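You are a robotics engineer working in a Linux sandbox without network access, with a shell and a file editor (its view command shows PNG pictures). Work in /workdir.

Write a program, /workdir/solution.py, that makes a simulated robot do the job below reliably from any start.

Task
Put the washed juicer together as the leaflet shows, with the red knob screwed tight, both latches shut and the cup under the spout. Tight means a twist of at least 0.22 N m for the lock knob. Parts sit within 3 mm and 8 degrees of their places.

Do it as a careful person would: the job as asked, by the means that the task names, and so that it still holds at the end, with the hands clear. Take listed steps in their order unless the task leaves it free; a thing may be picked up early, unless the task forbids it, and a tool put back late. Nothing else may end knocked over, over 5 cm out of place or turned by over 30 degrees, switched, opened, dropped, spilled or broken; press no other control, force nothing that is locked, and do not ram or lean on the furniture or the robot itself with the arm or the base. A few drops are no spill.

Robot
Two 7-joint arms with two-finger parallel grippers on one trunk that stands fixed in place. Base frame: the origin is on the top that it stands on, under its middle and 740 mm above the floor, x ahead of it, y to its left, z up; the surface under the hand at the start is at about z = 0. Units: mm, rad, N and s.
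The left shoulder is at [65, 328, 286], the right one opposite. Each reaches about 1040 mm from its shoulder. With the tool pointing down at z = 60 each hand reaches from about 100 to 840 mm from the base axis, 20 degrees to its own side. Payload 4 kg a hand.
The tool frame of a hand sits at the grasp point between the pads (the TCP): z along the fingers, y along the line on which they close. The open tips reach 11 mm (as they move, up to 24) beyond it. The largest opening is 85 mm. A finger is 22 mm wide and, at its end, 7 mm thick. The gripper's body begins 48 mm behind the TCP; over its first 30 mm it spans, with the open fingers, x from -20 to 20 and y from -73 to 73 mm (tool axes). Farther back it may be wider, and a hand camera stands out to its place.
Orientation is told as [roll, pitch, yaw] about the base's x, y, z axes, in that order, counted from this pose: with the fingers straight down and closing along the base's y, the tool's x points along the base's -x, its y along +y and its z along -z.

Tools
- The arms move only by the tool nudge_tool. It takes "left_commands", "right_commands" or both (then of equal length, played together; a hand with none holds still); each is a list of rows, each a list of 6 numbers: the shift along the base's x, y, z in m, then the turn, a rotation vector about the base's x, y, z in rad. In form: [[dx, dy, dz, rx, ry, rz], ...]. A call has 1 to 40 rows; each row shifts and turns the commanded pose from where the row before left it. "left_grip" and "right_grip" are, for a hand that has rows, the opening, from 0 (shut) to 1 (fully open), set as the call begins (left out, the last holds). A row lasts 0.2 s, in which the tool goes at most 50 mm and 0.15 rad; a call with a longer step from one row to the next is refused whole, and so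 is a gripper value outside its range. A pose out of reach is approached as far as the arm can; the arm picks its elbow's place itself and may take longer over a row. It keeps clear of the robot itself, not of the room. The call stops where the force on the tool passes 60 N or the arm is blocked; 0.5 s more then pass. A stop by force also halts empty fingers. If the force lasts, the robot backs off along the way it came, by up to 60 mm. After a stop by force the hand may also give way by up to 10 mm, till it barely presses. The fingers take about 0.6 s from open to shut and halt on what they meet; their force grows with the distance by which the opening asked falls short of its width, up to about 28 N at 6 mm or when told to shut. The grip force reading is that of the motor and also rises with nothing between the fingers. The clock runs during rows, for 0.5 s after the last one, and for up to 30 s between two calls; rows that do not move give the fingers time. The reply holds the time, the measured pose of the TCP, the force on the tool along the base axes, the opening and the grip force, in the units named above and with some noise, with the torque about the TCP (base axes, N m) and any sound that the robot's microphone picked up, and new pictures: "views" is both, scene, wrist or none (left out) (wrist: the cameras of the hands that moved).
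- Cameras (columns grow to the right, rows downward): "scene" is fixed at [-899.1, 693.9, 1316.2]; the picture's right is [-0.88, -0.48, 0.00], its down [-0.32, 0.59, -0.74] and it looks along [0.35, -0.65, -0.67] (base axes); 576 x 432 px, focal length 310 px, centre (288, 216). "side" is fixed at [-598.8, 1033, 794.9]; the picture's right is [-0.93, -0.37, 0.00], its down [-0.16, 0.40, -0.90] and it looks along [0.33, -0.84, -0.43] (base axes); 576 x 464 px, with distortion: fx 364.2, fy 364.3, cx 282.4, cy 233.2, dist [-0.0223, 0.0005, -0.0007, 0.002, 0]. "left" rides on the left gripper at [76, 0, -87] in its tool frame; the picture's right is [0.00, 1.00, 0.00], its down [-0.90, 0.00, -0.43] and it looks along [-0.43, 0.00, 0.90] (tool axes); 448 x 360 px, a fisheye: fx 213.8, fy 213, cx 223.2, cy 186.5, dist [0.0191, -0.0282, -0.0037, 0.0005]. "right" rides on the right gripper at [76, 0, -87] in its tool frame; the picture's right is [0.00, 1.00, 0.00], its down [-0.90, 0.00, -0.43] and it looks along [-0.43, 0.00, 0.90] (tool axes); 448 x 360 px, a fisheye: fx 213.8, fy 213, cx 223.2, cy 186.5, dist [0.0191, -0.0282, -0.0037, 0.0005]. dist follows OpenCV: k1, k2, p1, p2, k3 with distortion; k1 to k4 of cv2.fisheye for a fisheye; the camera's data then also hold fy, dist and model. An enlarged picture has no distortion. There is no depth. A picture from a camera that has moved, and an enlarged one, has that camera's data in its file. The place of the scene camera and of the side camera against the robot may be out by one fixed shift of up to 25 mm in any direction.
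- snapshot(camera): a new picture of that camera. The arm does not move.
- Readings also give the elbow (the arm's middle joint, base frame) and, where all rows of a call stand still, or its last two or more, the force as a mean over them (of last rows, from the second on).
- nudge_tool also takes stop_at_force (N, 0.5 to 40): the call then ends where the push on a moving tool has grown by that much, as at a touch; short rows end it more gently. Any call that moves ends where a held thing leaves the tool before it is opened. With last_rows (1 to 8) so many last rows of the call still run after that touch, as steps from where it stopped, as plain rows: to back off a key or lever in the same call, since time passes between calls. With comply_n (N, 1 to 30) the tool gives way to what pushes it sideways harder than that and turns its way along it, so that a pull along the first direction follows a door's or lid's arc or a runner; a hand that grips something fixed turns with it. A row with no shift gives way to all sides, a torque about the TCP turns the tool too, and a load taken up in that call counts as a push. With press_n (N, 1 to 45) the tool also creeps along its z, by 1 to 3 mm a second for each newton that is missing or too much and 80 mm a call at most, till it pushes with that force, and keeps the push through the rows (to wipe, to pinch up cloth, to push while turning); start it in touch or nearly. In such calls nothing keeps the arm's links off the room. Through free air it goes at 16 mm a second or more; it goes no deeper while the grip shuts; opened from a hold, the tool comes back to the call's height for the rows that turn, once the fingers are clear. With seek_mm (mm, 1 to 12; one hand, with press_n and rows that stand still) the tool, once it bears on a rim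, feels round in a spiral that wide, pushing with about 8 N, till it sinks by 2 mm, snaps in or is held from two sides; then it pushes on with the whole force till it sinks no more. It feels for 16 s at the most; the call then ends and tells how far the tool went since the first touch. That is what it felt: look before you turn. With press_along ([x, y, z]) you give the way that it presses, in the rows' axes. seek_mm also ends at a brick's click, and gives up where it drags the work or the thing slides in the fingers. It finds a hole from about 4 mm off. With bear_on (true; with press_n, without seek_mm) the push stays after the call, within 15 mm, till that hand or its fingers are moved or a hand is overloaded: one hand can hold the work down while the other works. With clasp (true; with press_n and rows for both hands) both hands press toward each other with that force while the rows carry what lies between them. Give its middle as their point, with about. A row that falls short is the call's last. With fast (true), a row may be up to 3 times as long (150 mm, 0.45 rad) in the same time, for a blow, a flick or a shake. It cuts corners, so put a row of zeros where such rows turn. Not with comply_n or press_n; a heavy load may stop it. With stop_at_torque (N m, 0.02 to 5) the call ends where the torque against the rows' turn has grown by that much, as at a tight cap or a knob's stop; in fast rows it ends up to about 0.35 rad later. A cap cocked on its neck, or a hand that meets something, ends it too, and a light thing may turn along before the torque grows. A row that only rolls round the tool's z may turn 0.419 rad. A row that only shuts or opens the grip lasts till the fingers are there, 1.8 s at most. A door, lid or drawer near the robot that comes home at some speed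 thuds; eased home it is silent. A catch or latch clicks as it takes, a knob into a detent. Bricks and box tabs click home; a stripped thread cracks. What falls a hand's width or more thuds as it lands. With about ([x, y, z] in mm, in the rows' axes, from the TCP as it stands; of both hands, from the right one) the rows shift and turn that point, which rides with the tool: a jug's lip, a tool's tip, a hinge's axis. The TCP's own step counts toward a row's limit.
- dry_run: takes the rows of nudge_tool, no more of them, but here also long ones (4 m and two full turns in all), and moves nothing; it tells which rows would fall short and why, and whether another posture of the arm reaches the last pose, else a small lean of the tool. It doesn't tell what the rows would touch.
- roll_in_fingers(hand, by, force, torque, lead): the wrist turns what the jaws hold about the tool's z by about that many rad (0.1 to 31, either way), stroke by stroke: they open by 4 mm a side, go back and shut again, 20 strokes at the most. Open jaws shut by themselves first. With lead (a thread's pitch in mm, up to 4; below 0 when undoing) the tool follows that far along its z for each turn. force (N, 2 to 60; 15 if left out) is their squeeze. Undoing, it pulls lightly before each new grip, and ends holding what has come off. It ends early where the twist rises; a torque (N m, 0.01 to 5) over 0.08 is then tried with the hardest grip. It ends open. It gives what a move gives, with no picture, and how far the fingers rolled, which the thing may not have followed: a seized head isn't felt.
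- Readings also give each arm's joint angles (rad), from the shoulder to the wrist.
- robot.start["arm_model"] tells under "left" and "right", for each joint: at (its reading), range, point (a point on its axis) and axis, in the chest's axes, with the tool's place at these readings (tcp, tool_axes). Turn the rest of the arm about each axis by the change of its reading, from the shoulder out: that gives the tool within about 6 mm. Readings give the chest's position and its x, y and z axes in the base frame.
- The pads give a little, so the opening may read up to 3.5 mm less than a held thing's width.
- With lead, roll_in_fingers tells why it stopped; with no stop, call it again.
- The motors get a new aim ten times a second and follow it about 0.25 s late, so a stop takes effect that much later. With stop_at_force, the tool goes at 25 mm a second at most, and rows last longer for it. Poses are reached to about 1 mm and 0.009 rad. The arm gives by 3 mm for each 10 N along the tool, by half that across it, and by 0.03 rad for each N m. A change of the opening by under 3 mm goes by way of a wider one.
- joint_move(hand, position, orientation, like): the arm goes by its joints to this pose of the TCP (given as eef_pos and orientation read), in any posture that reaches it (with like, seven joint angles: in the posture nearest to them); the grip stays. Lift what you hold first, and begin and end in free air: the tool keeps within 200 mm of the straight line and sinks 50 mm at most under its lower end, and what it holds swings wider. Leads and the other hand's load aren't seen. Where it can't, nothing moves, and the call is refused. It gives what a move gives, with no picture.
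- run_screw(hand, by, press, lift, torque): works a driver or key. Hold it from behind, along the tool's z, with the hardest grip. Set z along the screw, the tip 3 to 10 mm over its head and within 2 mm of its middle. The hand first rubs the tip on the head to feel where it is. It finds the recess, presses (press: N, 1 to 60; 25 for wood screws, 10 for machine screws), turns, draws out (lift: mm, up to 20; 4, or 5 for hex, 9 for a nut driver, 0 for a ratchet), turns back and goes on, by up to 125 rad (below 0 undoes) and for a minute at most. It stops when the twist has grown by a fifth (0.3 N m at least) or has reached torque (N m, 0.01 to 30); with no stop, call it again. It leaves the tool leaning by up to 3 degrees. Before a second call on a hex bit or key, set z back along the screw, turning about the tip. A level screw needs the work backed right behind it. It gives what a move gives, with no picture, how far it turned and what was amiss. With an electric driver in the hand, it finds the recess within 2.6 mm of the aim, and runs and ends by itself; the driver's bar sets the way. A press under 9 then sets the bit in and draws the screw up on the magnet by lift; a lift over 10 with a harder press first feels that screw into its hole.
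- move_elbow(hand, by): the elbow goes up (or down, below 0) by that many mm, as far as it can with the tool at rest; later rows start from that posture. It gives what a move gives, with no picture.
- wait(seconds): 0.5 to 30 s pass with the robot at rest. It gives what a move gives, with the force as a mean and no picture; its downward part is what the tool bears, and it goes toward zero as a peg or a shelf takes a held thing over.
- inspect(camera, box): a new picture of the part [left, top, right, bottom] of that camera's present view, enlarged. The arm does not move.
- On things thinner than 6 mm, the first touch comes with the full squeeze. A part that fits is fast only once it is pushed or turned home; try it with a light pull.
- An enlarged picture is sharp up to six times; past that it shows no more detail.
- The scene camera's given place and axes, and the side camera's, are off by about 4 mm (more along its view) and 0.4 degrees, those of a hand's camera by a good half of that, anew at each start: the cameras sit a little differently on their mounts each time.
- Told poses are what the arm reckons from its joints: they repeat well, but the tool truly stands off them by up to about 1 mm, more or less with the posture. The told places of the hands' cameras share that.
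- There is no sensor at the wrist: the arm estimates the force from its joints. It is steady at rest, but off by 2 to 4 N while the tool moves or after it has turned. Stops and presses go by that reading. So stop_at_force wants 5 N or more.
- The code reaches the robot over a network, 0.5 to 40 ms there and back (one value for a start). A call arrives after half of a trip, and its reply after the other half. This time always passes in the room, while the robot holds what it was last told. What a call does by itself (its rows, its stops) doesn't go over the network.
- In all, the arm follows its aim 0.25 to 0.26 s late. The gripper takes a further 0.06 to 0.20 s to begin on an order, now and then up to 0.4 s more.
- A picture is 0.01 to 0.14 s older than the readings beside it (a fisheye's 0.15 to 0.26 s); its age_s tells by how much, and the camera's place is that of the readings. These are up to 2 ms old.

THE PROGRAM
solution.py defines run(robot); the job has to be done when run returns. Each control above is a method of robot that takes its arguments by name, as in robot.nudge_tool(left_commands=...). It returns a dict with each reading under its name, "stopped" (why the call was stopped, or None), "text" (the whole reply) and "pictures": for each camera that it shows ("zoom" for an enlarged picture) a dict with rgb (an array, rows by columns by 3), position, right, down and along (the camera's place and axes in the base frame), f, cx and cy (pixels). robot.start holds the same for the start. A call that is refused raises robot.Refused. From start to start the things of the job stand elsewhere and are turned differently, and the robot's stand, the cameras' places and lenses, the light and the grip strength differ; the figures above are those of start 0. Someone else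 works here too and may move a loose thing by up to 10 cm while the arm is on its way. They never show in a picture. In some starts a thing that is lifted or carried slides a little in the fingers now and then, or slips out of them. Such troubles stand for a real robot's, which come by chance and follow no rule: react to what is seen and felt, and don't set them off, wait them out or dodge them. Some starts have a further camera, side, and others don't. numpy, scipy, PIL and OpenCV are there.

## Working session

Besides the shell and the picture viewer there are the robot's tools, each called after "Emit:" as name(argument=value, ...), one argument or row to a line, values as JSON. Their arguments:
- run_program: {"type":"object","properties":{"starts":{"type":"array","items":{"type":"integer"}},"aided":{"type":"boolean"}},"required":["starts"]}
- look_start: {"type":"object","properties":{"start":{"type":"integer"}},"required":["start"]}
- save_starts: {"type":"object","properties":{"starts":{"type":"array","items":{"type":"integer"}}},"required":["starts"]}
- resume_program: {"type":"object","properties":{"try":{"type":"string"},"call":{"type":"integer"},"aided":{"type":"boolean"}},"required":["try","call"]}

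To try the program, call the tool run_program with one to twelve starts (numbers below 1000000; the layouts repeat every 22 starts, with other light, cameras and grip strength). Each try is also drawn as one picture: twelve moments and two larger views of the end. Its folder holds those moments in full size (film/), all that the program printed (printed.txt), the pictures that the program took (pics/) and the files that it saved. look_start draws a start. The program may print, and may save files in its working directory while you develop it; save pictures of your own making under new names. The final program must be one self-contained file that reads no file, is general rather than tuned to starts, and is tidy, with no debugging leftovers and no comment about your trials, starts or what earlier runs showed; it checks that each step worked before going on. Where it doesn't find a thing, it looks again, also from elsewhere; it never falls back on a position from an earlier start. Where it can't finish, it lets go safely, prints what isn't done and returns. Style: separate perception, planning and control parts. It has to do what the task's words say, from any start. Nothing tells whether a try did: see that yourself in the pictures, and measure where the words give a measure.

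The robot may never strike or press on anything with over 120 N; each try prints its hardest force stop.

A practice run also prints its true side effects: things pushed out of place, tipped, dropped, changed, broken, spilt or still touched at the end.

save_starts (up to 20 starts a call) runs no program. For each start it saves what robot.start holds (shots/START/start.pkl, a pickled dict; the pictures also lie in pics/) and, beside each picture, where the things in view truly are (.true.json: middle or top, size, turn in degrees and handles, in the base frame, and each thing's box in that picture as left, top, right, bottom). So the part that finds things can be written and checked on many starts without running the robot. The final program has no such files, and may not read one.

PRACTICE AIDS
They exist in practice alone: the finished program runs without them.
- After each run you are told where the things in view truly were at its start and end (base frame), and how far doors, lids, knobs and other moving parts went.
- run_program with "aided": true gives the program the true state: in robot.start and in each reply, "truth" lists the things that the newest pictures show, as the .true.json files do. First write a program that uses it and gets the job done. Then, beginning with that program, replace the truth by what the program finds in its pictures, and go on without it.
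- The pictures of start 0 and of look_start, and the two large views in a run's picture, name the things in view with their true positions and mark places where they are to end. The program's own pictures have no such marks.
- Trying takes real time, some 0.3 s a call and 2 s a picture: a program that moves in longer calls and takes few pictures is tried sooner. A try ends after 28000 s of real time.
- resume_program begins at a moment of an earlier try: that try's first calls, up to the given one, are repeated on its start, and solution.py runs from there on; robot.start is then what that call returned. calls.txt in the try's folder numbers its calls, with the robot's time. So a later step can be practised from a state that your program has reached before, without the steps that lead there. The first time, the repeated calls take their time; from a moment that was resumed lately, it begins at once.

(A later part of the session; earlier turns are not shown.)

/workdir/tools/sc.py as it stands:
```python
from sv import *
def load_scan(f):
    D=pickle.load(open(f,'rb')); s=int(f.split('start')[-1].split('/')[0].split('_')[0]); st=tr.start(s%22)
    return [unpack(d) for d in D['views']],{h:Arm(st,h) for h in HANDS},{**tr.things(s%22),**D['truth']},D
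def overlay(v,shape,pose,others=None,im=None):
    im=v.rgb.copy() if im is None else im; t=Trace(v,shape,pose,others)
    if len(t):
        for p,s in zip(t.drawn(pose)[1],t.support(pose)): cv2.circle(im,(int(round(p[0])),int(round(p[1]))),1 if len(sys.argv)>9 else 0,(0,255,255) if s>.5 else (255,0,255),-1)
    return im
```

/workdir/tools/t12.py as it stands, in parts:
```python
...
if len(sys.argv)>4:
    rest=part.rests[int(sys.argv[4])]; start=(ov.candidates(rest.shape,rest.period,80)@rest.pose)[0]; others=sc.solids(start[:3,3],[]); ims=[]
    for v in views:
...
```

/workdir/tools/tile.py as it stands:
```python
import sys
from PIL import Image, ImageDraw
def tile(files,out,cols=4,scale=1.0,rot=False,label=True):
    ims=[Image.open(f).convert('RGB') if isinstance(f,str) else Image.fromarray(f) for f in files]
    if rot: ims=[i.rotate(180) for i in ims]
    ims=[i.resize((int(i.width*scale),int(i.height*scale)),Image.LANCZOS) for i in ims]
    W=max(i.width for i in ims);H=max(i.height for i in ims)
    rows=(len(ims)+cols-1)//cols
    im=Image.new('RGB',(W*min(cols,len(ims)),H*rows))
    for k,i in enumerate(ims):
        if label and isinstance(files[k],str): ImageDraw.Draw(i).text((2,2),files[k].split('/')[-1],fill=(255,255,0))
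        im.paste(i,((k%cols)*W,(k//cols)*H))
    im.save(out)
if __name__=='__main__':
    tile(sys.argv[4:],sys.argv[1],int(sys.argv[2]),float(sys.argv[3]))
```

```bash
cd /workdir; grep -v "^      \." runs/026_start112/log.txt | grep -v "^TRUTH" | cut -c1-200 | sed -n '14,200p' | grep -v "revisit" | head -70; ls runs/026_start112/*.pkl
```

```text
[37 t48 c45] found coupling #0 at[ 185.41 -113.85    0.  ] s0.76 n184 err[ 0.41  1.15 -0.  ] yaw-6.0 tilt0.0/0 age0 0.000
[37 t48 c48] found spout tip #0 at[285.81 -86.33   0.  ] s0.88 n137 err[ 0.81  1.67 -0.5 ] yaw0.1 tilt0.0/0 age0 0.000
[37 t48 c54] plan pulp drawer right 48 [ -0.86 -32.48  89.27] [  0.   -56.88  63.64] [ 0.    0.34 -0.94] 24 [array([ 0.,  0., 70.])] 40 False
[50 t100 c58] calibrated right motor unit #1 at[ 401.98 -260.44   -0.01] s0.86 n0 err[-0.59  0.39 -0.11] yaw0.0 tilt0.1/0 age0 [ 0.76 -0.37 -0.57] [ 0.12 -0.11 -0.07]
[54 t113 c60] sight pulp drawer #2 at[ 164.95 -428.88    0.29] s0.63 n670 err[-0.39  1.41  0.04] yaw0.7 tilt1.0/0 age0
[56 t115 c60] sight pulp drawer #3 at[ 165.21 -429.34   -0.46] s0.57 n582 err[-0.03  1.1  -0.65] yaw0.8 tilt0.8/0 age0
[58 t119 c60] shut 24.000 24 32.800
[59 t121 c60] MISHAP the pulp drawer slipped out of the fingers
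[71 t135 c67] found pulp drawer - 0.000
[71 t135 c71] found pulp drawer - 1.571
[71 t135 c82] found pulp drawer - 3.142
[71 t135 c90] found pulp drawer - 1.571
[71 t135 c96] found pulp drawer - 1.571
[71 t135 c103] found pulp drawer - 1.012
[71 t135 c109] found pulp drawer - 2.409
[106 t205 c122] found pulp drawer - 0.000
[106 t205 c131] found pulp drawer - 1.571
[106 t205 c143] found pulp drawer - 3.142
[106 t205 c159] found pulp drawer - 1.571
[106 t205 c168] found pulp drawer - 1.571
[106 t205 c174] found pulp drawer - 1.012
[106 t205 c181] found pulp drawer - 2.409
[142 t315 c195] found pulp drawer - 0.000
[142 t315 c205] found pulp drawer - 1.571
[142 t315 c219] found pulp drawer - 3.142
[142 t315 c238] found pulp drawer - 1.571
[142 t315 c246] found pulp drawer - 1.571
[142 t315 c253] found pulp drawer - 1.012
[142 t315 c261] found pulp drawer - 2.409
[168 t384 c281] found pulp drawer - 0.000
[168 t384 c293] found pulp drawer - 1.571
[168 t384 c308] found pulp drawer - 3.142
[168 t384 c331] found pulp drawer - 1.571
[168 t384 c343] found pulp drawer - 1.571
[168 t384 c352] found pulp drawer - 1.012
[168 t384 c366] found pulp drawer - 2.409
[168 t384 c366] GIVING UP not found: pulp drawer
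runs/026_start112/scan0037.pkl
runs/026_start112/scan0071.pkl
runs/026_start112/scan0106.pkl
runs/026_start112/scan0142.pkl
runs/026_start112/scan0168.pkl
```

```bash
cd /workdir; grep -v "^      \." runs/026_start116/log.txt | grep -v "^TRUTH" | grep -v "revisit\|found\|leaflet" | cut -c1-230 | head -50; echo ======; cat tools/ctx.sh; tools/ctx.sh 026_start119 "NO WAY" 6 8 | cut -c1-330
```

```text
[37 t48 c64] plan pulp drawer right 26.500 [ 0.  0. 95.] [  2.38 -30.7   84.12] [-0.5   0.   -0.87] 2.500 [[-24.99   0.71 100.  ]  [-24.99   0.71   2.5 ]] 18.500 True
[49 t101 c68] calibrated right motor unit #1 at[ 402.39 -373.79   -0.01] s0.87 n0 err[ 0.04 -0.83 -0.08] yaw-0.6 tilt0.1/0 age0 [ 1.68 -0.88 -1.65] [-0.05 -0.14 -0.08]
[53 t114 c68] sight pulp drawer #2 at[  97.24 -654.46   -1.07] s0.75 n692 err[ 0.56  0.19 -1.05] yaw-0.7 tilt0.6/0 age0
[55 t116 c69] sight pulp drawer #3 at[  94.59 -661.01   -0.11] s0.17 n704 err[ 44.21 -47.27  -0.08] yaw-0.2 tilt0.1/0 age0
[55 t116 c69] MISHAP the pulp drawer is not where it was
[67 t129 c117] plan pulp drawer right 26.500 [ 0.  0. 95.] [  2.38 -30.7   84.12] [-0.5   0.   -0.87] 2.500 [[-44.98   1.23 100.  ]  [-44.98   1.23   2.5 ]] 18.500 True
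[71 t170 c118] twins [381, 247]
[71 t170 c118] sight pulp drawer #5 at[  49.83 -613.82   -0.86] s0.75 n568 err[-0.51 -0.22 -0.78] yaw-0.4 tilt0.4/0 age0
[73 t172 c118] twins [392, 158]
[73 t172 c118] sight pulp drawer #7 at[  49.37 -613.2    -0.46] s0.73 n627 err[-0.77 -0.1  -0.22] yaw-0.2 tilt1.1/0 age0
[75 t176 c118] shut 2.700 2.500 31.900
[77 t178 c119] load pulp drawer #8 at[  46.63 -613.12   93.92] s0.74 n515 err[-1.38 -0.43 -0.87] yaw-0.7 tilt2.0/0 age0 slid [0.7  0.84 0.28] [ 0.62 -1.71  1.16] 2.700
[80 t183 c121] load pulp drawer #9 at[ 244.21 -369.76  109.77] s0.76 n448 err[-0.88 -1.31 -0.26] yaw-0.0 tilt0.4/2 age0 slid [ 0.53 -0.03  0.06] [ 0.72 -2.14  0.51] 2.700
[82 t183 c122] assembly motor unit #10 at[ 402.6  -373.5    -0.17] s0.80 n1161 err[ 0.17 -0.57 -0.29] yaw-0.6 tilt0.2/0 age0
[82 t183 c122] mate motor unit #10 at[ 402.77 -373.48   -0.24] s0.80 n1070 err[ 0.24 -0.56 -0.42] yaw-0.6 tilt0.2/0 age0
[82 t183 c122] aim 1.428 0.013
[84 t188 c122] stopped on the lead [-45.44   1.08  82.03] [0.4 0.7 0.9]
[86 t189 c123] load pulp drawer #11 at[ 245.97 -368.13  109.98] s0.76 n446 err[-1.14 -1.48  0.94] yaw-0.3 tilt1.0/3 age0 slid [ 1.33 -0.08 -1.38] [ 0.92 -1.08  0.55] 2.700
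[88 t189 c124] assembly motor unit #12 at[ 402.45 -373.43   -0.36] s0.81 n1152 err[ 0.09 -0.53 -0.46] yaw-0.6 tilt0.1/0 age0
[88 t189 c124] mate motor unit #12 at[ 402.64 -373.4    -0.47] s0.81 n1066 err[ 0.18 -0.52 -0.63] yaw-0.6 tilt0.2/0 age0
[88 t189 c124] aim 1.289 0.018
[90 t193 c124] stopped on the lead [-44.92   1.6   84.  ] [1.3 0.5 1.5]
[92 t195 c124] load pulp drawer #13 at[ 246.33 -368.96  106.2 ] s0.75 n466 err[ 0.02 -1.83 -0.9 ] yaw0.3 tilt0.6/3 age0 slid [0.02 0.17 0.41] [ 0.43 -0.84  0.49] 2.700
[94 t195 c125] assembly motor unit #14 at[ 402.61 -373.41   -0.34] s0.79 n1168 err[ 0.23 -0.49 -0.44] yaw-0.6 tilt0.1/0 age0
[94 t195 c125] mate motor unit #14 at[ 402.79 -373.4    -0.44] s0.80 n1084 err[ 0.32 -0.49 -0.59] yaw-0.6 tilt0.2/0 age0
[94 t195 c125] aim 3.069 0.011
[96 t199 c125] stopped on the lead [-45.47   1.61  82.49] [ 0.4 -0.4  2. ]
[98 t200 c126] load pulp drawer #15 at[ 245.75 -368.95  107.98] s0.77 n471 err[-0.28 -1.77 -1.03] yaw-0.6 tilt0.3/3 age0 slid [-0.07  0.13  0.22] [ 0.46 -0.51  0.52] 2.700
[100 t200 c126] assembly motor unit #16 at[ 402.76 -373.57   -0.33] s0.81 n1171 err[ 0.34 -0.62 -0.44] yaw-0.6 tilt0.1/0 age0
[100 t200 c127] mate motor unit #16 at[ 402.94 -373.54   -0.41] s0.80 n1090 err[ 0.43 -0.61 -0.58] yaw-0.6 tilt0.2/0 age0
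[100 t200 c127] aim 1.072 0.005
[102 t204 c127] stopped on the lead [-44.96   0.98  82.31] [-0.5  0.   1.2]
[103 t205 c127] MISHAP the pulp drawer does not go in
[107 t225 c128] load pulp drawer #17 at[ 118.99 -647.83   69.83] s0.80 n458 err[ 0.98 -0.83 -0.17] yaw-0.1 tilt0.0/2 age0 slid [ 0.57 -0.13  0.5 ] [ 0.56 -0.3   0.62] 2.700
[113 t233 c129] twins [410, 190]
[113 t233 c129] sight pulp drawer #19 at[ 119.46 -647.64   -0.21] s0.74 n624 err[-0.36 -1.55 -0.18] yaw0.0 tilt0.1/0 age0
[123 t245 c131] plan pulp drawer right 26.500 [ 0.  0. 95.] [  2.38 -30.7   84.12] [-0.5   0.   -0.87] 2.500 [[-45.29   1.11  99.86]  [-44.99   1.29   2.36]] 18.500 True
[127 t254 c132] twins [382, 104]
[127 t254 c132] sight pulp drawer #21 at[ 117.97 -647.27   -1.07] s0.69 n682 err[-1.57 -1.12 -1.03] yaw0.0 tilt0.4/0 age0
[129 t256 c132] twins [300, 86]
[129 t256 c132] sight pulp drawer #23 at[ 117.25 -647.35   -1.1 ] s0.63 n677 err[-2.61 -1.27 -1.08] yaw0.0 tilt0.2/0 age0
[131 t260 c132] shut 2.700 2.500 31.900
[133 t262 c133] load pulp drawer #24 at[ 117.05 -648.25   95.38] s0.66 n503 err[-2.16 -0.79  0.52] yaw0.0 tilt1.0/0 age0 slid [-0.37  0.63 -1.75] [-0.47 -0.79  0.01] 2.700
[138 t270 c134] load pulp drawer #25 at[ 246.18 -369.57  108.05] s0.72 n536 err[-0.26  0.88 -0.1 ] yaw-0.0 tilt0.7/1 age0 slid [-0.12  0.31 -1.22] [ 0.16 -0.87  0.18] 2.700
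[140 t270 c135] assembly motor unit #26 at[ 402.73 -373.44   -0.17] s0.73 n1560 err[ 0.27 -0.29 -0.22] yaw-0.7 tilt0.1/0 age0
[140 t270 c135] mate motor unit #26 at[ 402.82 -373.45   -0.22] s0.71 n1370 err[ 0.32 -0.28 -0.29] yaw-0.8 tilt0.1/0 age0
[140 t270 c135] aim 1.538 0.012
[143 t281 c135] in pulp drawer #26 at[ 289.94 -369.79   11.39] s0.00 n0 err[ 0.08  1.63 -0.56] yaw0.2 tilt0.2/1 age0 [-0.02  0.23  2.26] [-4.7  0.6 -0.8]  
[144 t282 c135] pressed pulp drawer #26 at[ 290.08 -369.2    11.35] s0.00 n0 err[ 0.16  1.18 -0.63] yaw-0.6 tilt0.1/1 age0 [-0.02  0.73  2.16] [-7.5  1.4  0.3]  
[149 t286 c136] assembly motor unit #27 at[ 402.06 -373.07    0.08] s0.76 n1634 err[-0.32 -0.08  0.01] yaw-0.6 tilt0.1/0 age0
======
#!/bin/bash
# ctx.sh RUN pattern before after [nth]
n=$(grep -n -E "$2" /workdir/runs/$1/log.txt | grep -v TRUTH | sed -n "${5:-1}p" | cut -d: -f1)
sed -n "$((n-$3>0?n-$3:1)),$((n+$4))p" /workdir/runs/$1/log.txt | grep -v -E "inspect|^TRUTH" | sed -E "s/\{\"(left|right) joints allow[^]]*\],? ?//; s/'(left|right)_commands': //; s/'hand': //; s/, 'like': \[[^]]*\]//; s/nudge_tool //; s/ T\[[^]]*\]//; s/ +/ /g" | cut -c1-${W:-230}
 . 276 t632.8 {'3rows sum[0.41, 0.49, 44.4, -0.0, -0.0, -0.0]'} p[ 352.9 -153.8 229. ] F[ 1.8 3.7 -1.9] w44.1/0.1 q[ 1.6 0.74 1.78 1.97 -0.74 1.42 -2.85] }
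[278 t633 c127] assembly motor unit #63 at[ 354.24 -153.44 -0.33] s0.69 n452 err[ 1.7 -1.02 -0.33] yaw0.8 tilt0.0/0 age0
[278 t633 c128] check lock knob #64 at[ 354.02 -153.36 129.57] s0.79 n544 err[ 1.09 -0.38 -0.43] yaw0.0 tilt0.4/0 age0 [-0.17 0.17 -0.1 ] 0.194 0.007
[278 t633 c128] plan cover right 82.200 [ 0. 0. 95.] [ 0. 0. 64.45] [ 0. 0. -1.] 58.200 [[ 0. 0. 42.]] 74.200 True
[278 t633 c130] NO WAY; swinging
 . 279 t639.4 {'6rows sum[0.0, 0.0, 131.0, 0.0, 0.0, 0.0]'} p[ 353. -152.9 360.5] F[ 0.9 3.1 -2.1] w44.1/0.1 q[ 1.64 0.67 1.98 1.64 -0.62 1.77 -2.94] }
 . 280 joint_move {'right', 'position': [437.28, 192.09, 360.0], 'orientation': [0.0, 0.0, -1.84]} REFUSED it found no way there; nothing moved
[280 t639 c130] MISHAP the right hand finds no way
 . 281 t640.5 {'1rows sum[0.0, 0.0, 0.0, 0.0, 0.0, 0.0]', 'right_grip': 0.64} p[ 353.1 -153. 360.4] F[ 0.3 2.7 -2.8] w53.9/0.1 q[ 1.64 0.67 1.98 1.64 -0.62 1.77 -2.94] }
 . 282 t641.9 {'4rows sum[0.01, -0.01, 26.0, 0.0, 0.0, 0.0]'} p[ 353.1 -152.7 386.4] F[-0.3 2.9 -3.9] w53.9/0.1 q[ 1.63 0.64 2. 1.56 -0.6 1.83 -2.96] }
 . 283 t643.0 {'3rows sum[0.01, -0.31, 45.0, 0.0, 0.0, 0.0]'} p[ 353. -152.9 430.9] F[ 0.8 3.3 -2. ] w53.9/0.0 q[ 1.61 0.59 2. 1.42 -0.57 1.93 -3.02] }
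[283 t643 c133] NO WAY; swinging
 . 284 t646.3 {'1rows sum[0.0, 0.0, 0.0, 0.0, 0.0, 0.0]'} p[ 352.9 -152.9 430.6] F[ 0.7 3.7 -2.2] w53.9/0.2 q[ 1.61 0.59 2. 1.42 -0.57 1.93 -3.02] }
```

```bash
cd /workdir; for d in runs/023_start* runs/025_start* runs/026_start*; do echo "== ${d:5}"; grep -v "^      \." $d/log.txt | grep -E "plan pulp|load pulp|stopped on|in pulp|MISHAP" | awk '/plan pulp/{p=$0} /load pulp/{l=$0} /in pulp|stopped on/{print p; print l; if(/stopped/)print; exit}' | sed -E 's/^\[[^]]*\] //; s/ +/ /g; s/pulp drawer //' | cut -c1-150; done 2>&1 | paste -sd' ' | sed 's/== /\n/g' | sed -E 's/#[0-9]+ at\[[^]]*\]//; s/age0 slid.*//; s/plan //' | cut -c1-230; grep -n "^      \. 8[34] " runs/026_start116/log.txt | cut -c1-500
```

```text
023_start66 right 26.500 [ 24.69 -21.13 89.27] [ 0.42 -30.7 84.18] [ 0.34 0. -0.94] 2.500 [[-69.99 -1.05 100. ] [-69.99 -1.05 2.5 ]] 18.500 True load  s0.70 n527 err[-0.49 -2.37 -0.55] yaw-0.2 tilt0.2/1 
023_start68 left 26.500 [ 0. 0. 95.] [ 0. -30.7 82.39] [ 0. 0. -1.] 2.500 [[ -8. 0.02 100. ] [ -8. 0.02 2.5 ]] 18.500 True load  s0.65 n509 err[-0.17 1.1 -0.17] yaw-0.0 tilt0.7/0 
023_start70 left 26.500 [ 0. 0. 95.] [ 0. -30.7 82.39] [ 0. 0. -1.] 2.500 [[-44.81 -4.1 100. ] [-44.81 -4.1 2.5 ]] 18.500 True load  s0.69 n538 err[0.82 0.77 0.36] yaw-0.4 tilt0.7/1 
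023_start72 left 26.500 [ 0. 0. 95.] [ 0.29 -30.7 83.43] [ 0.17 0. -0.98] 2.500 [[-44.98 1.4 100. ] [-44.98 1.4 2.5 ]] 18.500 True load  s0.61 n534 err[-0.86 -0.1 1.76] yaw0.1 tilt0.2/1 
023_start73 right 26.500 [ 46.15 -11.24 82.27] [ -2.38 -30.7 84.12] [ 0.5 0. -0.87] 2.500 [[ 3.8 69.9 100. ] [ 3.8 69.9 2.5]] 18.500 True load  s0.70 n528 err[-1.53 -0.75 -0.44] yaw0.1 tilt0.3/1 
023_start75 right 26.500 [63.55 1.55 70.6 ] [ -5.42 -30.7 82.99] [ 0.67 0. -0.74] 2.500 [[-69.95 2.55 100. ] [-69.95 2.55 2.5 ]] 18.500 True load  s0.66 n514 err[-0.25 -0.99 0.42] yaw-0.6 tilt0.6/0 
023_start77 right 26.500 [ 21.98 -23.93 89.27] [ -0.42 -30.7 84.18] [-0.34 0. -0.94] 2.500 [[-12.03 -68.96 100. ] [-12.03 -68.96 2.5 ]] 18.500 True load  s0.71 n528 err[-0.93 0.84 -0.11] yaw0.3 tilt0.5/0 
023_start78 left 48 [18.97 26.38 89.27] [ 0. -56.88 63.64] [ 0. 0.34 -0.94] 24 [[ 0.62 45. 100. ] [ 0.62 45. 2.5 ]] 40 True load  s0.53 n848 err[0.01 0.31 1.48] yaw-0.3 tilt0.8/1 
023_start82 right 26.500 [ 0. 0. 95.] [ -0.42 -30.7 84.18] [-0.34 0. -0.94] 2.500 [[-44.84 3.75 100. ] [-44.84 3.75 2.5 ]] 18.500 True load  s0.67 n544 err[-1.15 0.87 -1.28] yaw-0.2 tilt0.2/1 
023_start85 right 26.500 [ 0. 0. 95.] [ -2.38 -30.7 84.12] [ 0.5 0. -0.87] 2.500 [[-69.67 6.77 100. ] [-69.67 6.77 2.5 ]] 18.500 True load  s0.63 n540 err[ 0.04 -1.08 -0.18] yaw0.3 tilt0.5/0 
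025_start101 right 48 [61.74 15.13 70.6 ] [ 0. -62.5 60.27] [ 0. 0.67 -0.74] 24 [[ -0.64 -7.97 100. ] [ -0.64 -7.97 2.5 ]] 40 True load  s0.64 n419 err[-1.43 4.03 0.94] yaw0.9 tilt0.2/1 
025_start102 right 26.500 [-17.72 -27.24 89.27] [ 0.42 -30.7 84.18] [ 0.34 0. -0.94] 2.500 [[-24.99 -0.52 100. ] [-24.99 -0.52 2.5 ]] 18.500 True load  s0.61 n526 err[-0.45 -1.91 -0.76] yaw-0.3 tilt1.9/1 
025_start103 
025_start105 left 26.500 [ 0. 0. 95.] [ 0. -30.7 82.39] [ 0. 0. -1.] 2.500 [[-44.91 -2.82 100. ] [-44.91 -2.82 2.5 ]] 18.500 True load  s0.60 n514 err[-0.24 0.34 -0.4 ] yaw-0.1 tilt0.4/1 
025_start106 right 48 [ 0. 0. 95.] [ 0. -56.88 63.64] [ 0. 0.34 -0.94] 24 [[-10.09 69.27 100. ] [-10.09 69.27 2.5 ]] 40 True load  s0.74 n251 err[ 0.52 -1.42 1.13] yaw0.3 tilt0.2/0 
025_start108 right 26.500 [ 0. 0. 95.] [ 0. -30.7 82.39] [ 0. 0. -1.] 2.500 [[ -5.24 69.8 100. ] [ -5.24 69.8 2.5 ]] 18.500 True load  s0.73 n517 err[-1.52 1.04 -0.8 ] yaw0.4 tilt0.4/1 
025_start109 right 26.500 [ 0. 0. 95.] [ 0. -30.7 82.39] [ 0. 0. -1.] 2.500 [[-44.59 6.04 100. ] [-44.59 6.04 2.5 ]] 18.500 True load  s0.68 n501 err[-0.31 0.05 -0.55] yaw-0.0 tilt0.3/1 
025_start89 right 26.500 [-45.04 -15.09 82.27] [ -2.38 -30.7 84.12] [ 0.5 0. -0.87] 2.500 [[ 24.99 0.55 100. ] [ 24.99 0.55 2.5 ]] 18.500 True load  s0.63 n533 err[ 0.78 2.29 -0.44] yaw0.5 tilt0.3/1 
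025_start91 right 26.500 [ 0. 0. 95.] [ 0. -30.7 82.39] [ 0. 0. -1.] 2.500 [[ 24.99 -0.53 100. ] [ 24.99 -0.53 2.5 ]] 18.500 True load  s0.66 n519 err[ 0.45 -0.07 -0.33] yaw-0.2 tilt0.2/0 
025_start93 right 18.500 [ 0. 0. 95.] [ 0. -30.7 82.39] [ 0. 0. -1.] 2.500 [[ 4.46 -44.78 100. ] [ 4.46 -44.78 2.5 ]] 18.500 True load  s0.69 n507 err[-0.85 -0.48 -0.64] yaw0.3 tilt0.6/1 
025_start96 left 26.500 [ 0. 0. 95.] [ 0. -30.7 82.39] [ 0. 0. -1.] 2.500 [[-69.95 2.75 100. ] [-69.95 2.75 2.5 ]] 18.500 True load  s0.73 n551 err[0.39 0.73 0.11] yaw-0.1 tilt0.7/0 
025_start98 left 26.500 [ 0. 0. 95.] [ 0. -30.7 82.39] [ 0. 0. -1.] 2.500 [[-70. 0.7 100. ] [-70. 0.7 2.5]] 18.500 True load  s0.72 n512 err[-0.47 1.52 -0.71] yaw0.5 tilt0.4/0 
026_start103 right 26.500 [ 0. 0. 95.] [ -2.38 -30.7 84.12] [ 0.5 0. -0.87] 2.500 [[-69.47 8.6 100. ] [-69.47 8.6 2.5 ]] 18.500 True load  s0.64 n535 err[-1.24 -2.14 -0.54] yaw0.0 tilt0.1/0 
026_start105 left 26.500 [ 0. 0. 95.] [ 0. -30.7 82.39] [ 0. 0. -1.] 2.500 [[-44.91 -2.84 100. ] [-44.91 -2.84 2.5 ]] 18.500 True load  s0.65 n549 err[-0.4 1. -0.38] yaw0.6 tilt0.4/0 
026_start110 right 26.500 [ 24.87 -20.91 89.27] [ 0.42 -30.7 84.18] [ 0.34 0. -0.94] 2.500 [[-69.99 -1.11 100. ] [-69.99 -1.11 2.5 ]] 18.500 True load  s0.61 n520 err[ 0.26 -1.9 -0.25] yaw-0.3 tilt0.4/1 
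026_start111 right 26.500 [-45.16 -14.72 82.27] [ -2.38 -30.7 84.12] [ 0.5 0. -0.87] 2.500 [[ 24.99 0.53 100. ] [ 24.99 0.53 2.5 ]] 18.500 True load  s0.66 n558 err[1.05 2.08 0.03] yaw-0.0 tilt0.1/1 
026_start112 
026_start113 right 26.500 [ 0. 0. 95.] [ 0. -30.7 82.39] [ 0. 0. -1.] 2.500 [[ 25. -0.42 100. ] [ 25. -0.42 2.5 ]] 18.500 True load  s0.58 n502 err[ 0.29 0.98 -0.07] yaw0.3 tilt0.6/1 
026_start114 left 26.500 [ 0. 0. 95.] [ -2.38 -30.7 84.12] [ 0.5 0. -0.87] 2.500 [[-69.64 -7.07 100. ] [-69.64 -7.07 2.5 ]] 18.500 True load  s0.69 n536 err[-0.71 -2.6 0.31] yaw0.4 tilt0.7/0 
026_start115 right 18.500 [ 0. 0. 95.] [ 0. -30.7 82.39] [ 0. 0. -1.] 2.500 [[ 4.54 -44.77 100. ] [ 4.54 -44.77 2.5 ]] 18.500 True load  s0.73 n548 err[-0.43 -1.27 -0.27] yaw-0.2 tilt0.5/1 
026_start116 right 26.500 [ 0. 0. 95.] [ 2.38 -30.7 84.12] [-0.5 0. -0.87] 2.500 [[-44.98 1.23 100. ] [-44.98 1.23 2.5 ]] 18.500 True load  s0.76 n448 err[-0.88 -1.31 -0.26] yaw-0.0 tilt0.4/2 
026_start117 right 26.500 [ 46.16 -11.22 82.27] [ -2.38 -30.7 84.12] [ 0.5 0. -0.87] 2.500 [[ 3.83 69.89 100. ] [ 3.83 69.89 2.5 ]] 18.500 True load  s0.72 n502 err[-1.81 1.12 -0.27] yaw-0.1 tilt0.1/1 
026_start118 right 26.500 [ -0.49 -32.49 89.27] [ 0.42 -30.7 84.18] [ 0.34 0. -0.94] 2.500 [[-69.95 2.71 100. ] [-69.95 2.71 2.5 ]] 18.500 True load  s0.67 n531 err[-0.2 -1.88 0.19] yaw-0.6 tilt0.8/1 
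026_start119 right 26.500 [63.56 1.12 70.6 ] [ -5.42 -30.7 82.99] [ 0.67 0. -0.74] 2.500 [[-69.94 2.91 100. ] [-69.94 2.91 2.5 ]] 18.500 True load  s0.68 n551 err[ 0.55 -2.42 0.32] yaw0.5 tilt0.3/0 
131:      . 83 t185.7 nudge_tool {'right_commands': '1rows sum[1.16, 0.55, -0.63, 0.01, 0.0, -0.01]'} p[ 214.6 -371.3  193.6] F[ 1.8 -0.8  0.7] T[-0.02  0.43 -0.02] w2.7/31.8 q[-1.93  0.35 -1.19  2.31 -0.13  1.05  2.34] {"right joints allow a turn about the tool's z of": [5.76, -2.967]}
132:      . 84 t187.6 nudge_tool {'right_commands': '21rows sum[-0.14, 0.25, -98.13, 0.01, 0.0, -0.0]', 'stop_at_force': 12} p[ 214.  -371.2  175. ] F[0.4 0.7 0.9] T[ 0.02  0.12 -0.04] w2.7/31.2 q[-1.86  0.41 -1.13  2.35 -0.09  0.97  2.31] {'stopped': "stopped in row 7 (right hand): the force on the tool changed by as much as was asked; the commanded pose now lies on the row's line, as far along as the tool got", "right joints allow a turn about the tool's z of": [5.76, -2.793], 'stopped in row 
```

```bash
cd /workdir; cat tools/fits.py; python3 tools/fits.py 2 1.6 026_start116:9,11,25,10
```

```text
import sys,glob; sys.path.insert(0,'/workdir/tools')
from tile import tile
# fits.py cols scale RUN:n,n RUN:n ...
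F=[]
for a in sys.argv[3:]:
    r,ns=a.split(':'); d=glob.glob(f'/workdir/runs/{r}')[0]
    for n in ns.split(','):
        k=''.join(c for c in n if c.isdigit()); F+=sorted(glob.glob(f'{d}/fits/{int(k):03d}{n[len(k):] or "?"}.png'))
tile(F,'/workdir/view/a.png',int(sys.argv[1]),float(sys.argv[2]))
```

View /workdir/view/a.png

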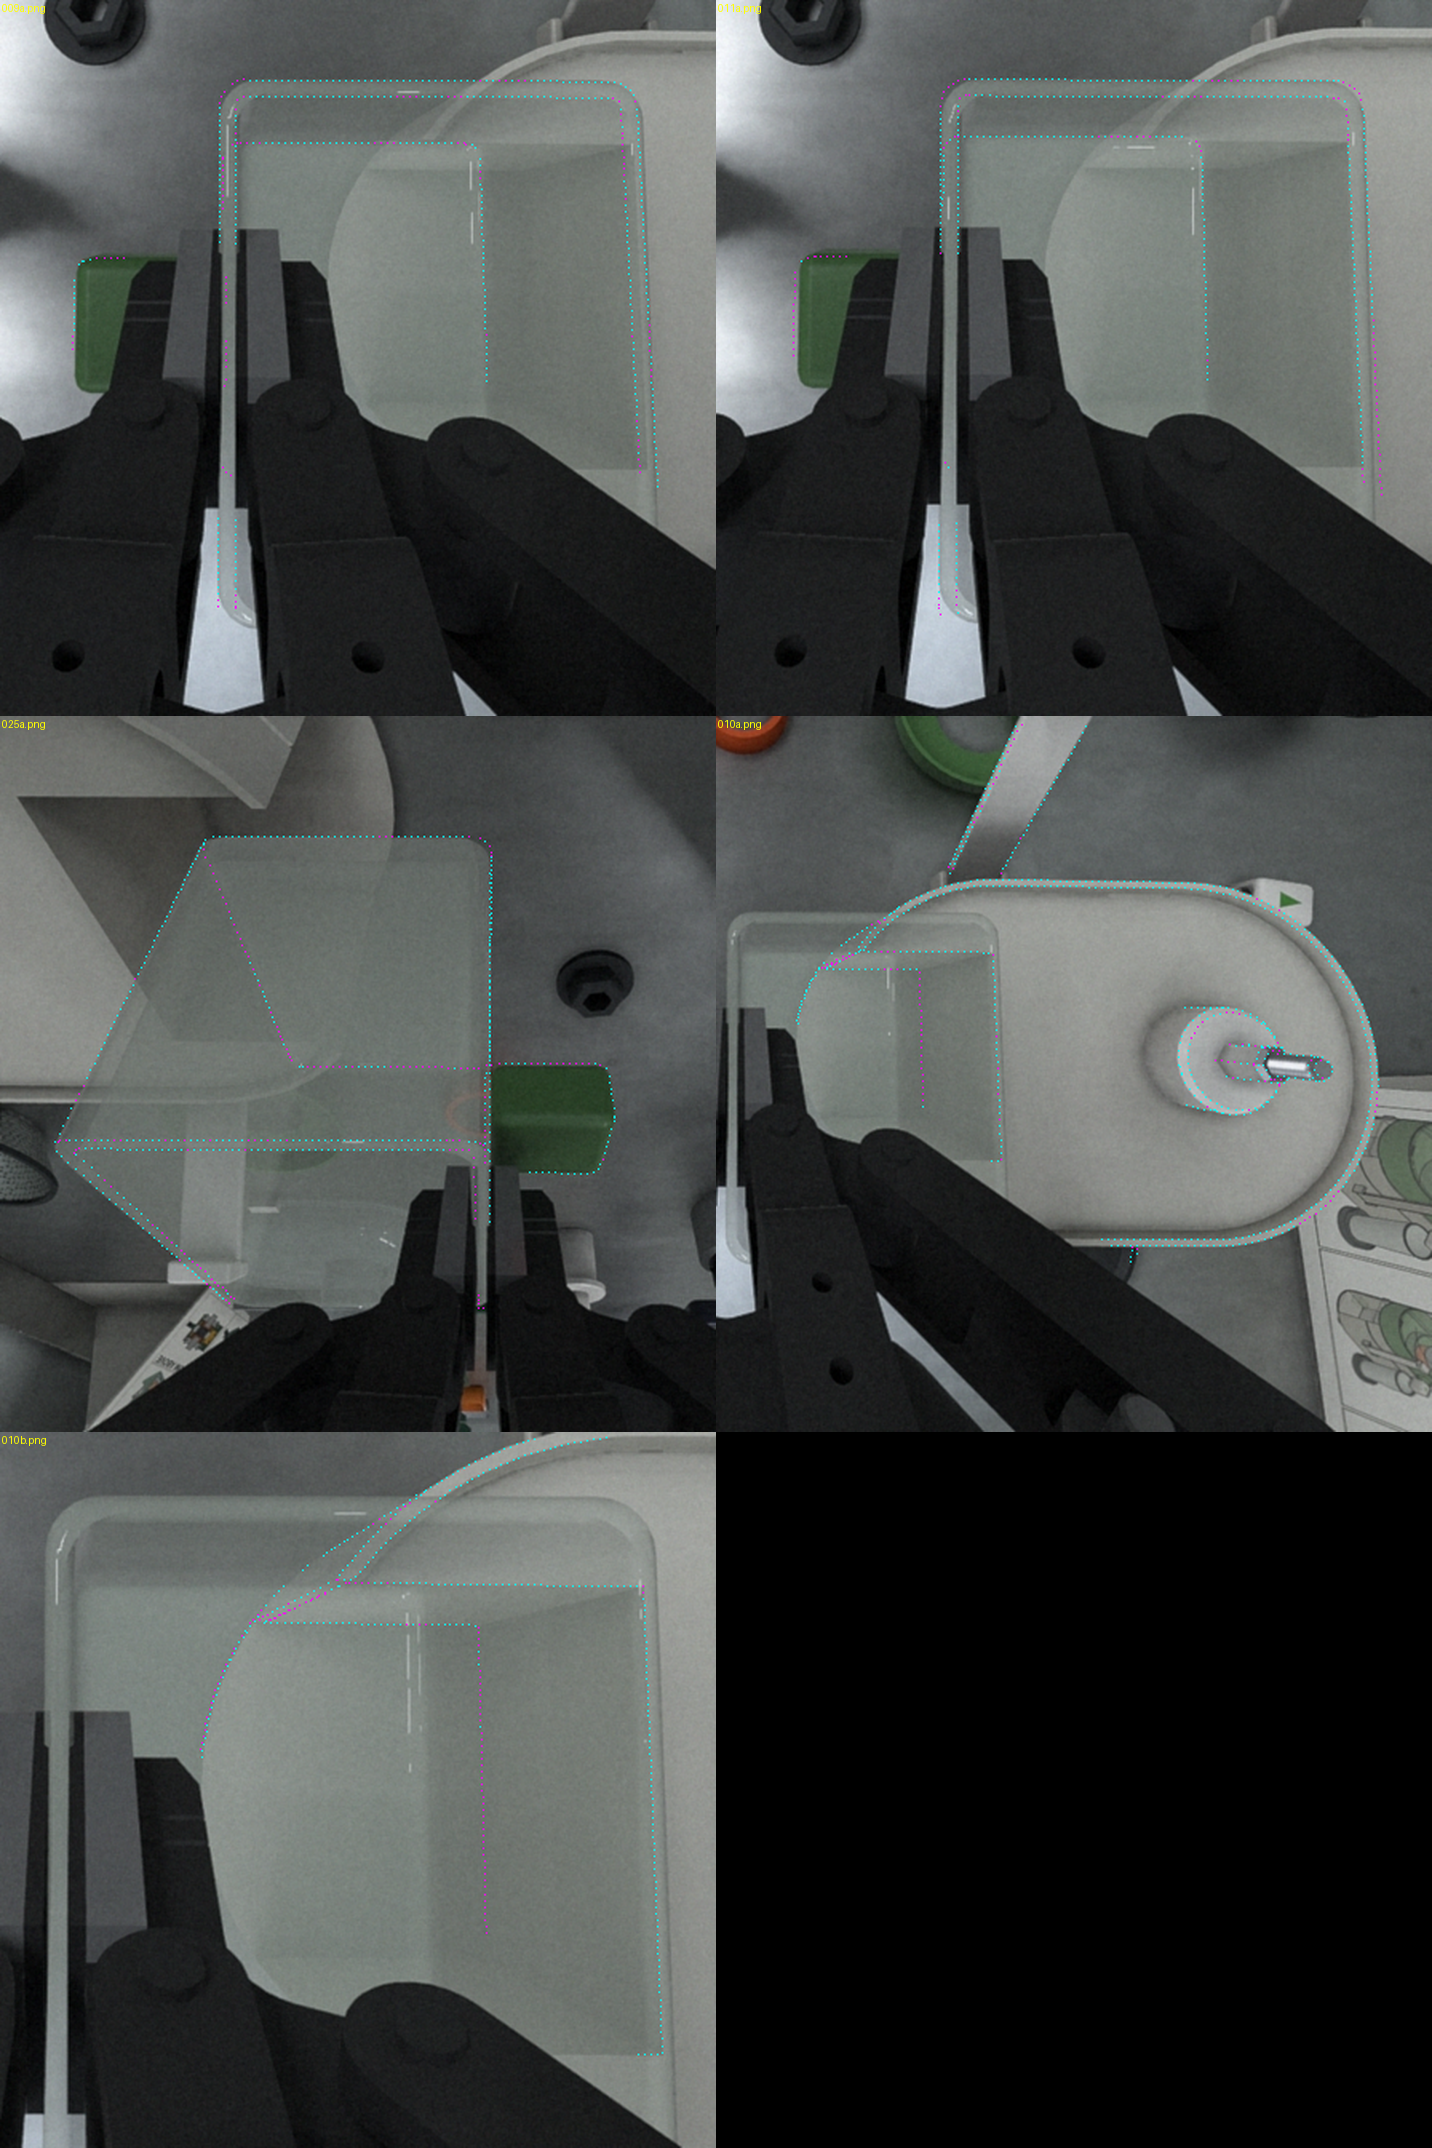

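```bash
cd /workdir/tools; export OMP_NUM_THREADS=1 OPENBLAS_NUM_THREADS=1; sed -i 's/start=(ov.candidates(rest.shape,rest.period,80)@rest.pose)\[0\]/C=ov.candidates(rest.shape,rest.period,80)@rest.pose; start=min(C,key=lambda c:np.linalg.norm(apply(c,part.middle)[:2]-T[n]["centre"][:2]))/' t12.py; timeout 500 python3 t12.py 026_start112 71,106 "pulp drawer" 3 2>&1 | cut -c1-300; ../tools/ctx.sh 026_start112 "MISHAP" 6 3 | cut -c1-400
```

```text
{'name': 'pulp drawer', 'centre': [168.0, -529.0, 45.0], 'size': [80.0, 90.0, 78.0], 'yaw': -10.0, 'tilt': 90, 'foot_top_z': [0.0, 90.0], 'handles': [[170.0, -520.0, 79.0]], 'call': 106}
[('mast', array([0., 0., 0.])), ('left foot', array([ 60., 330.,   0.])), ('right foot', array([  60., -330.,    0.])), ('motor unit', array([ 402., -260.,    0.])), ('latch 1', array([ 334., -343.,   50.])), ('latch -1', array([ 334., -177.,   50.])), ('bowl', array([ 425., -573.,    0.])), ('leafl
0 0 [(7, 12, -94)]
    7 0.26381005577993993 815 1.0
1 90 [(43, 12, -10)]
    43 0.33798536172078125 685 1.0
2 180 [(11, 8, 174)]
    11 0.27646890025575627 787 1.0
3 90 [(0, 1, -101)]
    0 0.5298692655250627 717 1.0
4 90 [(23, 20, 167)]
    23 0.3534696638479272 691 1.0
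5 58 [(11, 3, -99), (78, 33, 83)]
    11 0.27145828657657944 734 1.0
    78 0.2667840243094758 830 1.0
6 138 [(16, 25, 78), (47, 34, -100)]
    16 0.24698111220284064 753 1.0
    47 0.21827966701742135 826 1.0
0.74 0.51 270 [ 169. -529.   44.] [-0.01  0.02]
0.59 0.59 179 [ 168. -529.   45.] [-0.09  0.12]
0.62 0.41 204 [ 168. -529.   45.] [-0.01  0.02]
0.83 0.83 64 [ 169. -529.   45.] None
Traceback (most recent call last):
  File "/workdir/tools/t12.py", line 32, in <module>
    cv2.imwrite('/workdir/view/a.png',np.hstack(ims)[...,::-1])
                                      ~~~~~~~~~^^^^^
ValueError: all the input array dimensions except for the concatenation axis must match exactly, but along dimension 0, the array at index 0 has size 540 and the array at index 3 has size 516
[56 t115 c60] sight pulp drawer #3 at[ 165.21 -429.34 -0.46] s0.57 n582 err[-0.03 1.1 -0.65] yaw0.8 tilt0.8/0 age0
 . 57 t118.1 {'9rows sum[0.32, 12.5, -36.72, -0.0, -0.0, 0.01]', 'stop_at_force': 10} p[ 163.8 -485.6 62.9] F[-1. -0.4 -2. ] w48.0/0.0 q[-1.19 0.49 0.02 2.38 -0.24 0.61 -0.17] }
 . 58 t119.2 {'1rows sum[0.0, 0.0, 0.0, 0.0, 0.0, 0.0]', 'right_grip': 0.0} p[ 163.8 -485.6 63.5] F[-0.8 0.4 -0.9] w24.0/32.8 q[-1.19 0.49 0.02 2.38 -0.24 0.61 -0.17] }
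[58 t119 c60] shut 24.000 24 32.800
 . 59 t121.1 {'7rows sum[-0.64, -33.08, 88.95, -0.0, -0.0, 0.0]'} p[ 162.9 -518.9 152.2] F[-0.7 0.7 -0.1] w0.0/26.5 q[-1.23 0.28 0.03 2.19 -0.15 1. -0.23] }
[59 t121 c60] MISHAP the pulp drawer slipped out of the fingers
 . 60 t122.0 {'1rows sum[0.0, 0.0, 0.0, 0.0, 0.0, 0.0]', 'right_grip': 0.12} p[ 163.1 -519. 152.3] F[ 0.1 0.7 -1.6] w10.0/0.1 q[-1.23 0.28 0.03 2.19 -0.15 1. -0.23] }
 . 61 t123.4 {'4rows sum[-0.08, -2.06, 25.63, 0.0, 0.0, 0.0]'} p[ 162.5 -521.3 177.7] F[-0.1 0.5 -1.7] w10.0/0.0 q[-1.22 0.23 0.04 2.15 -0.14 1.1 -0.24] }
 . 62 t124.5 {'3rows sum[0.52, 0.24, 45.23, 0.0, -0.0, -0.0]'} p[ 162.9 -520.8 223.1] F[-0.1 0.8 -1.3] w10.0/0.1 q[-1.21 0.14 0.05 2.07 -0.13 1.26 -0.27] }
```

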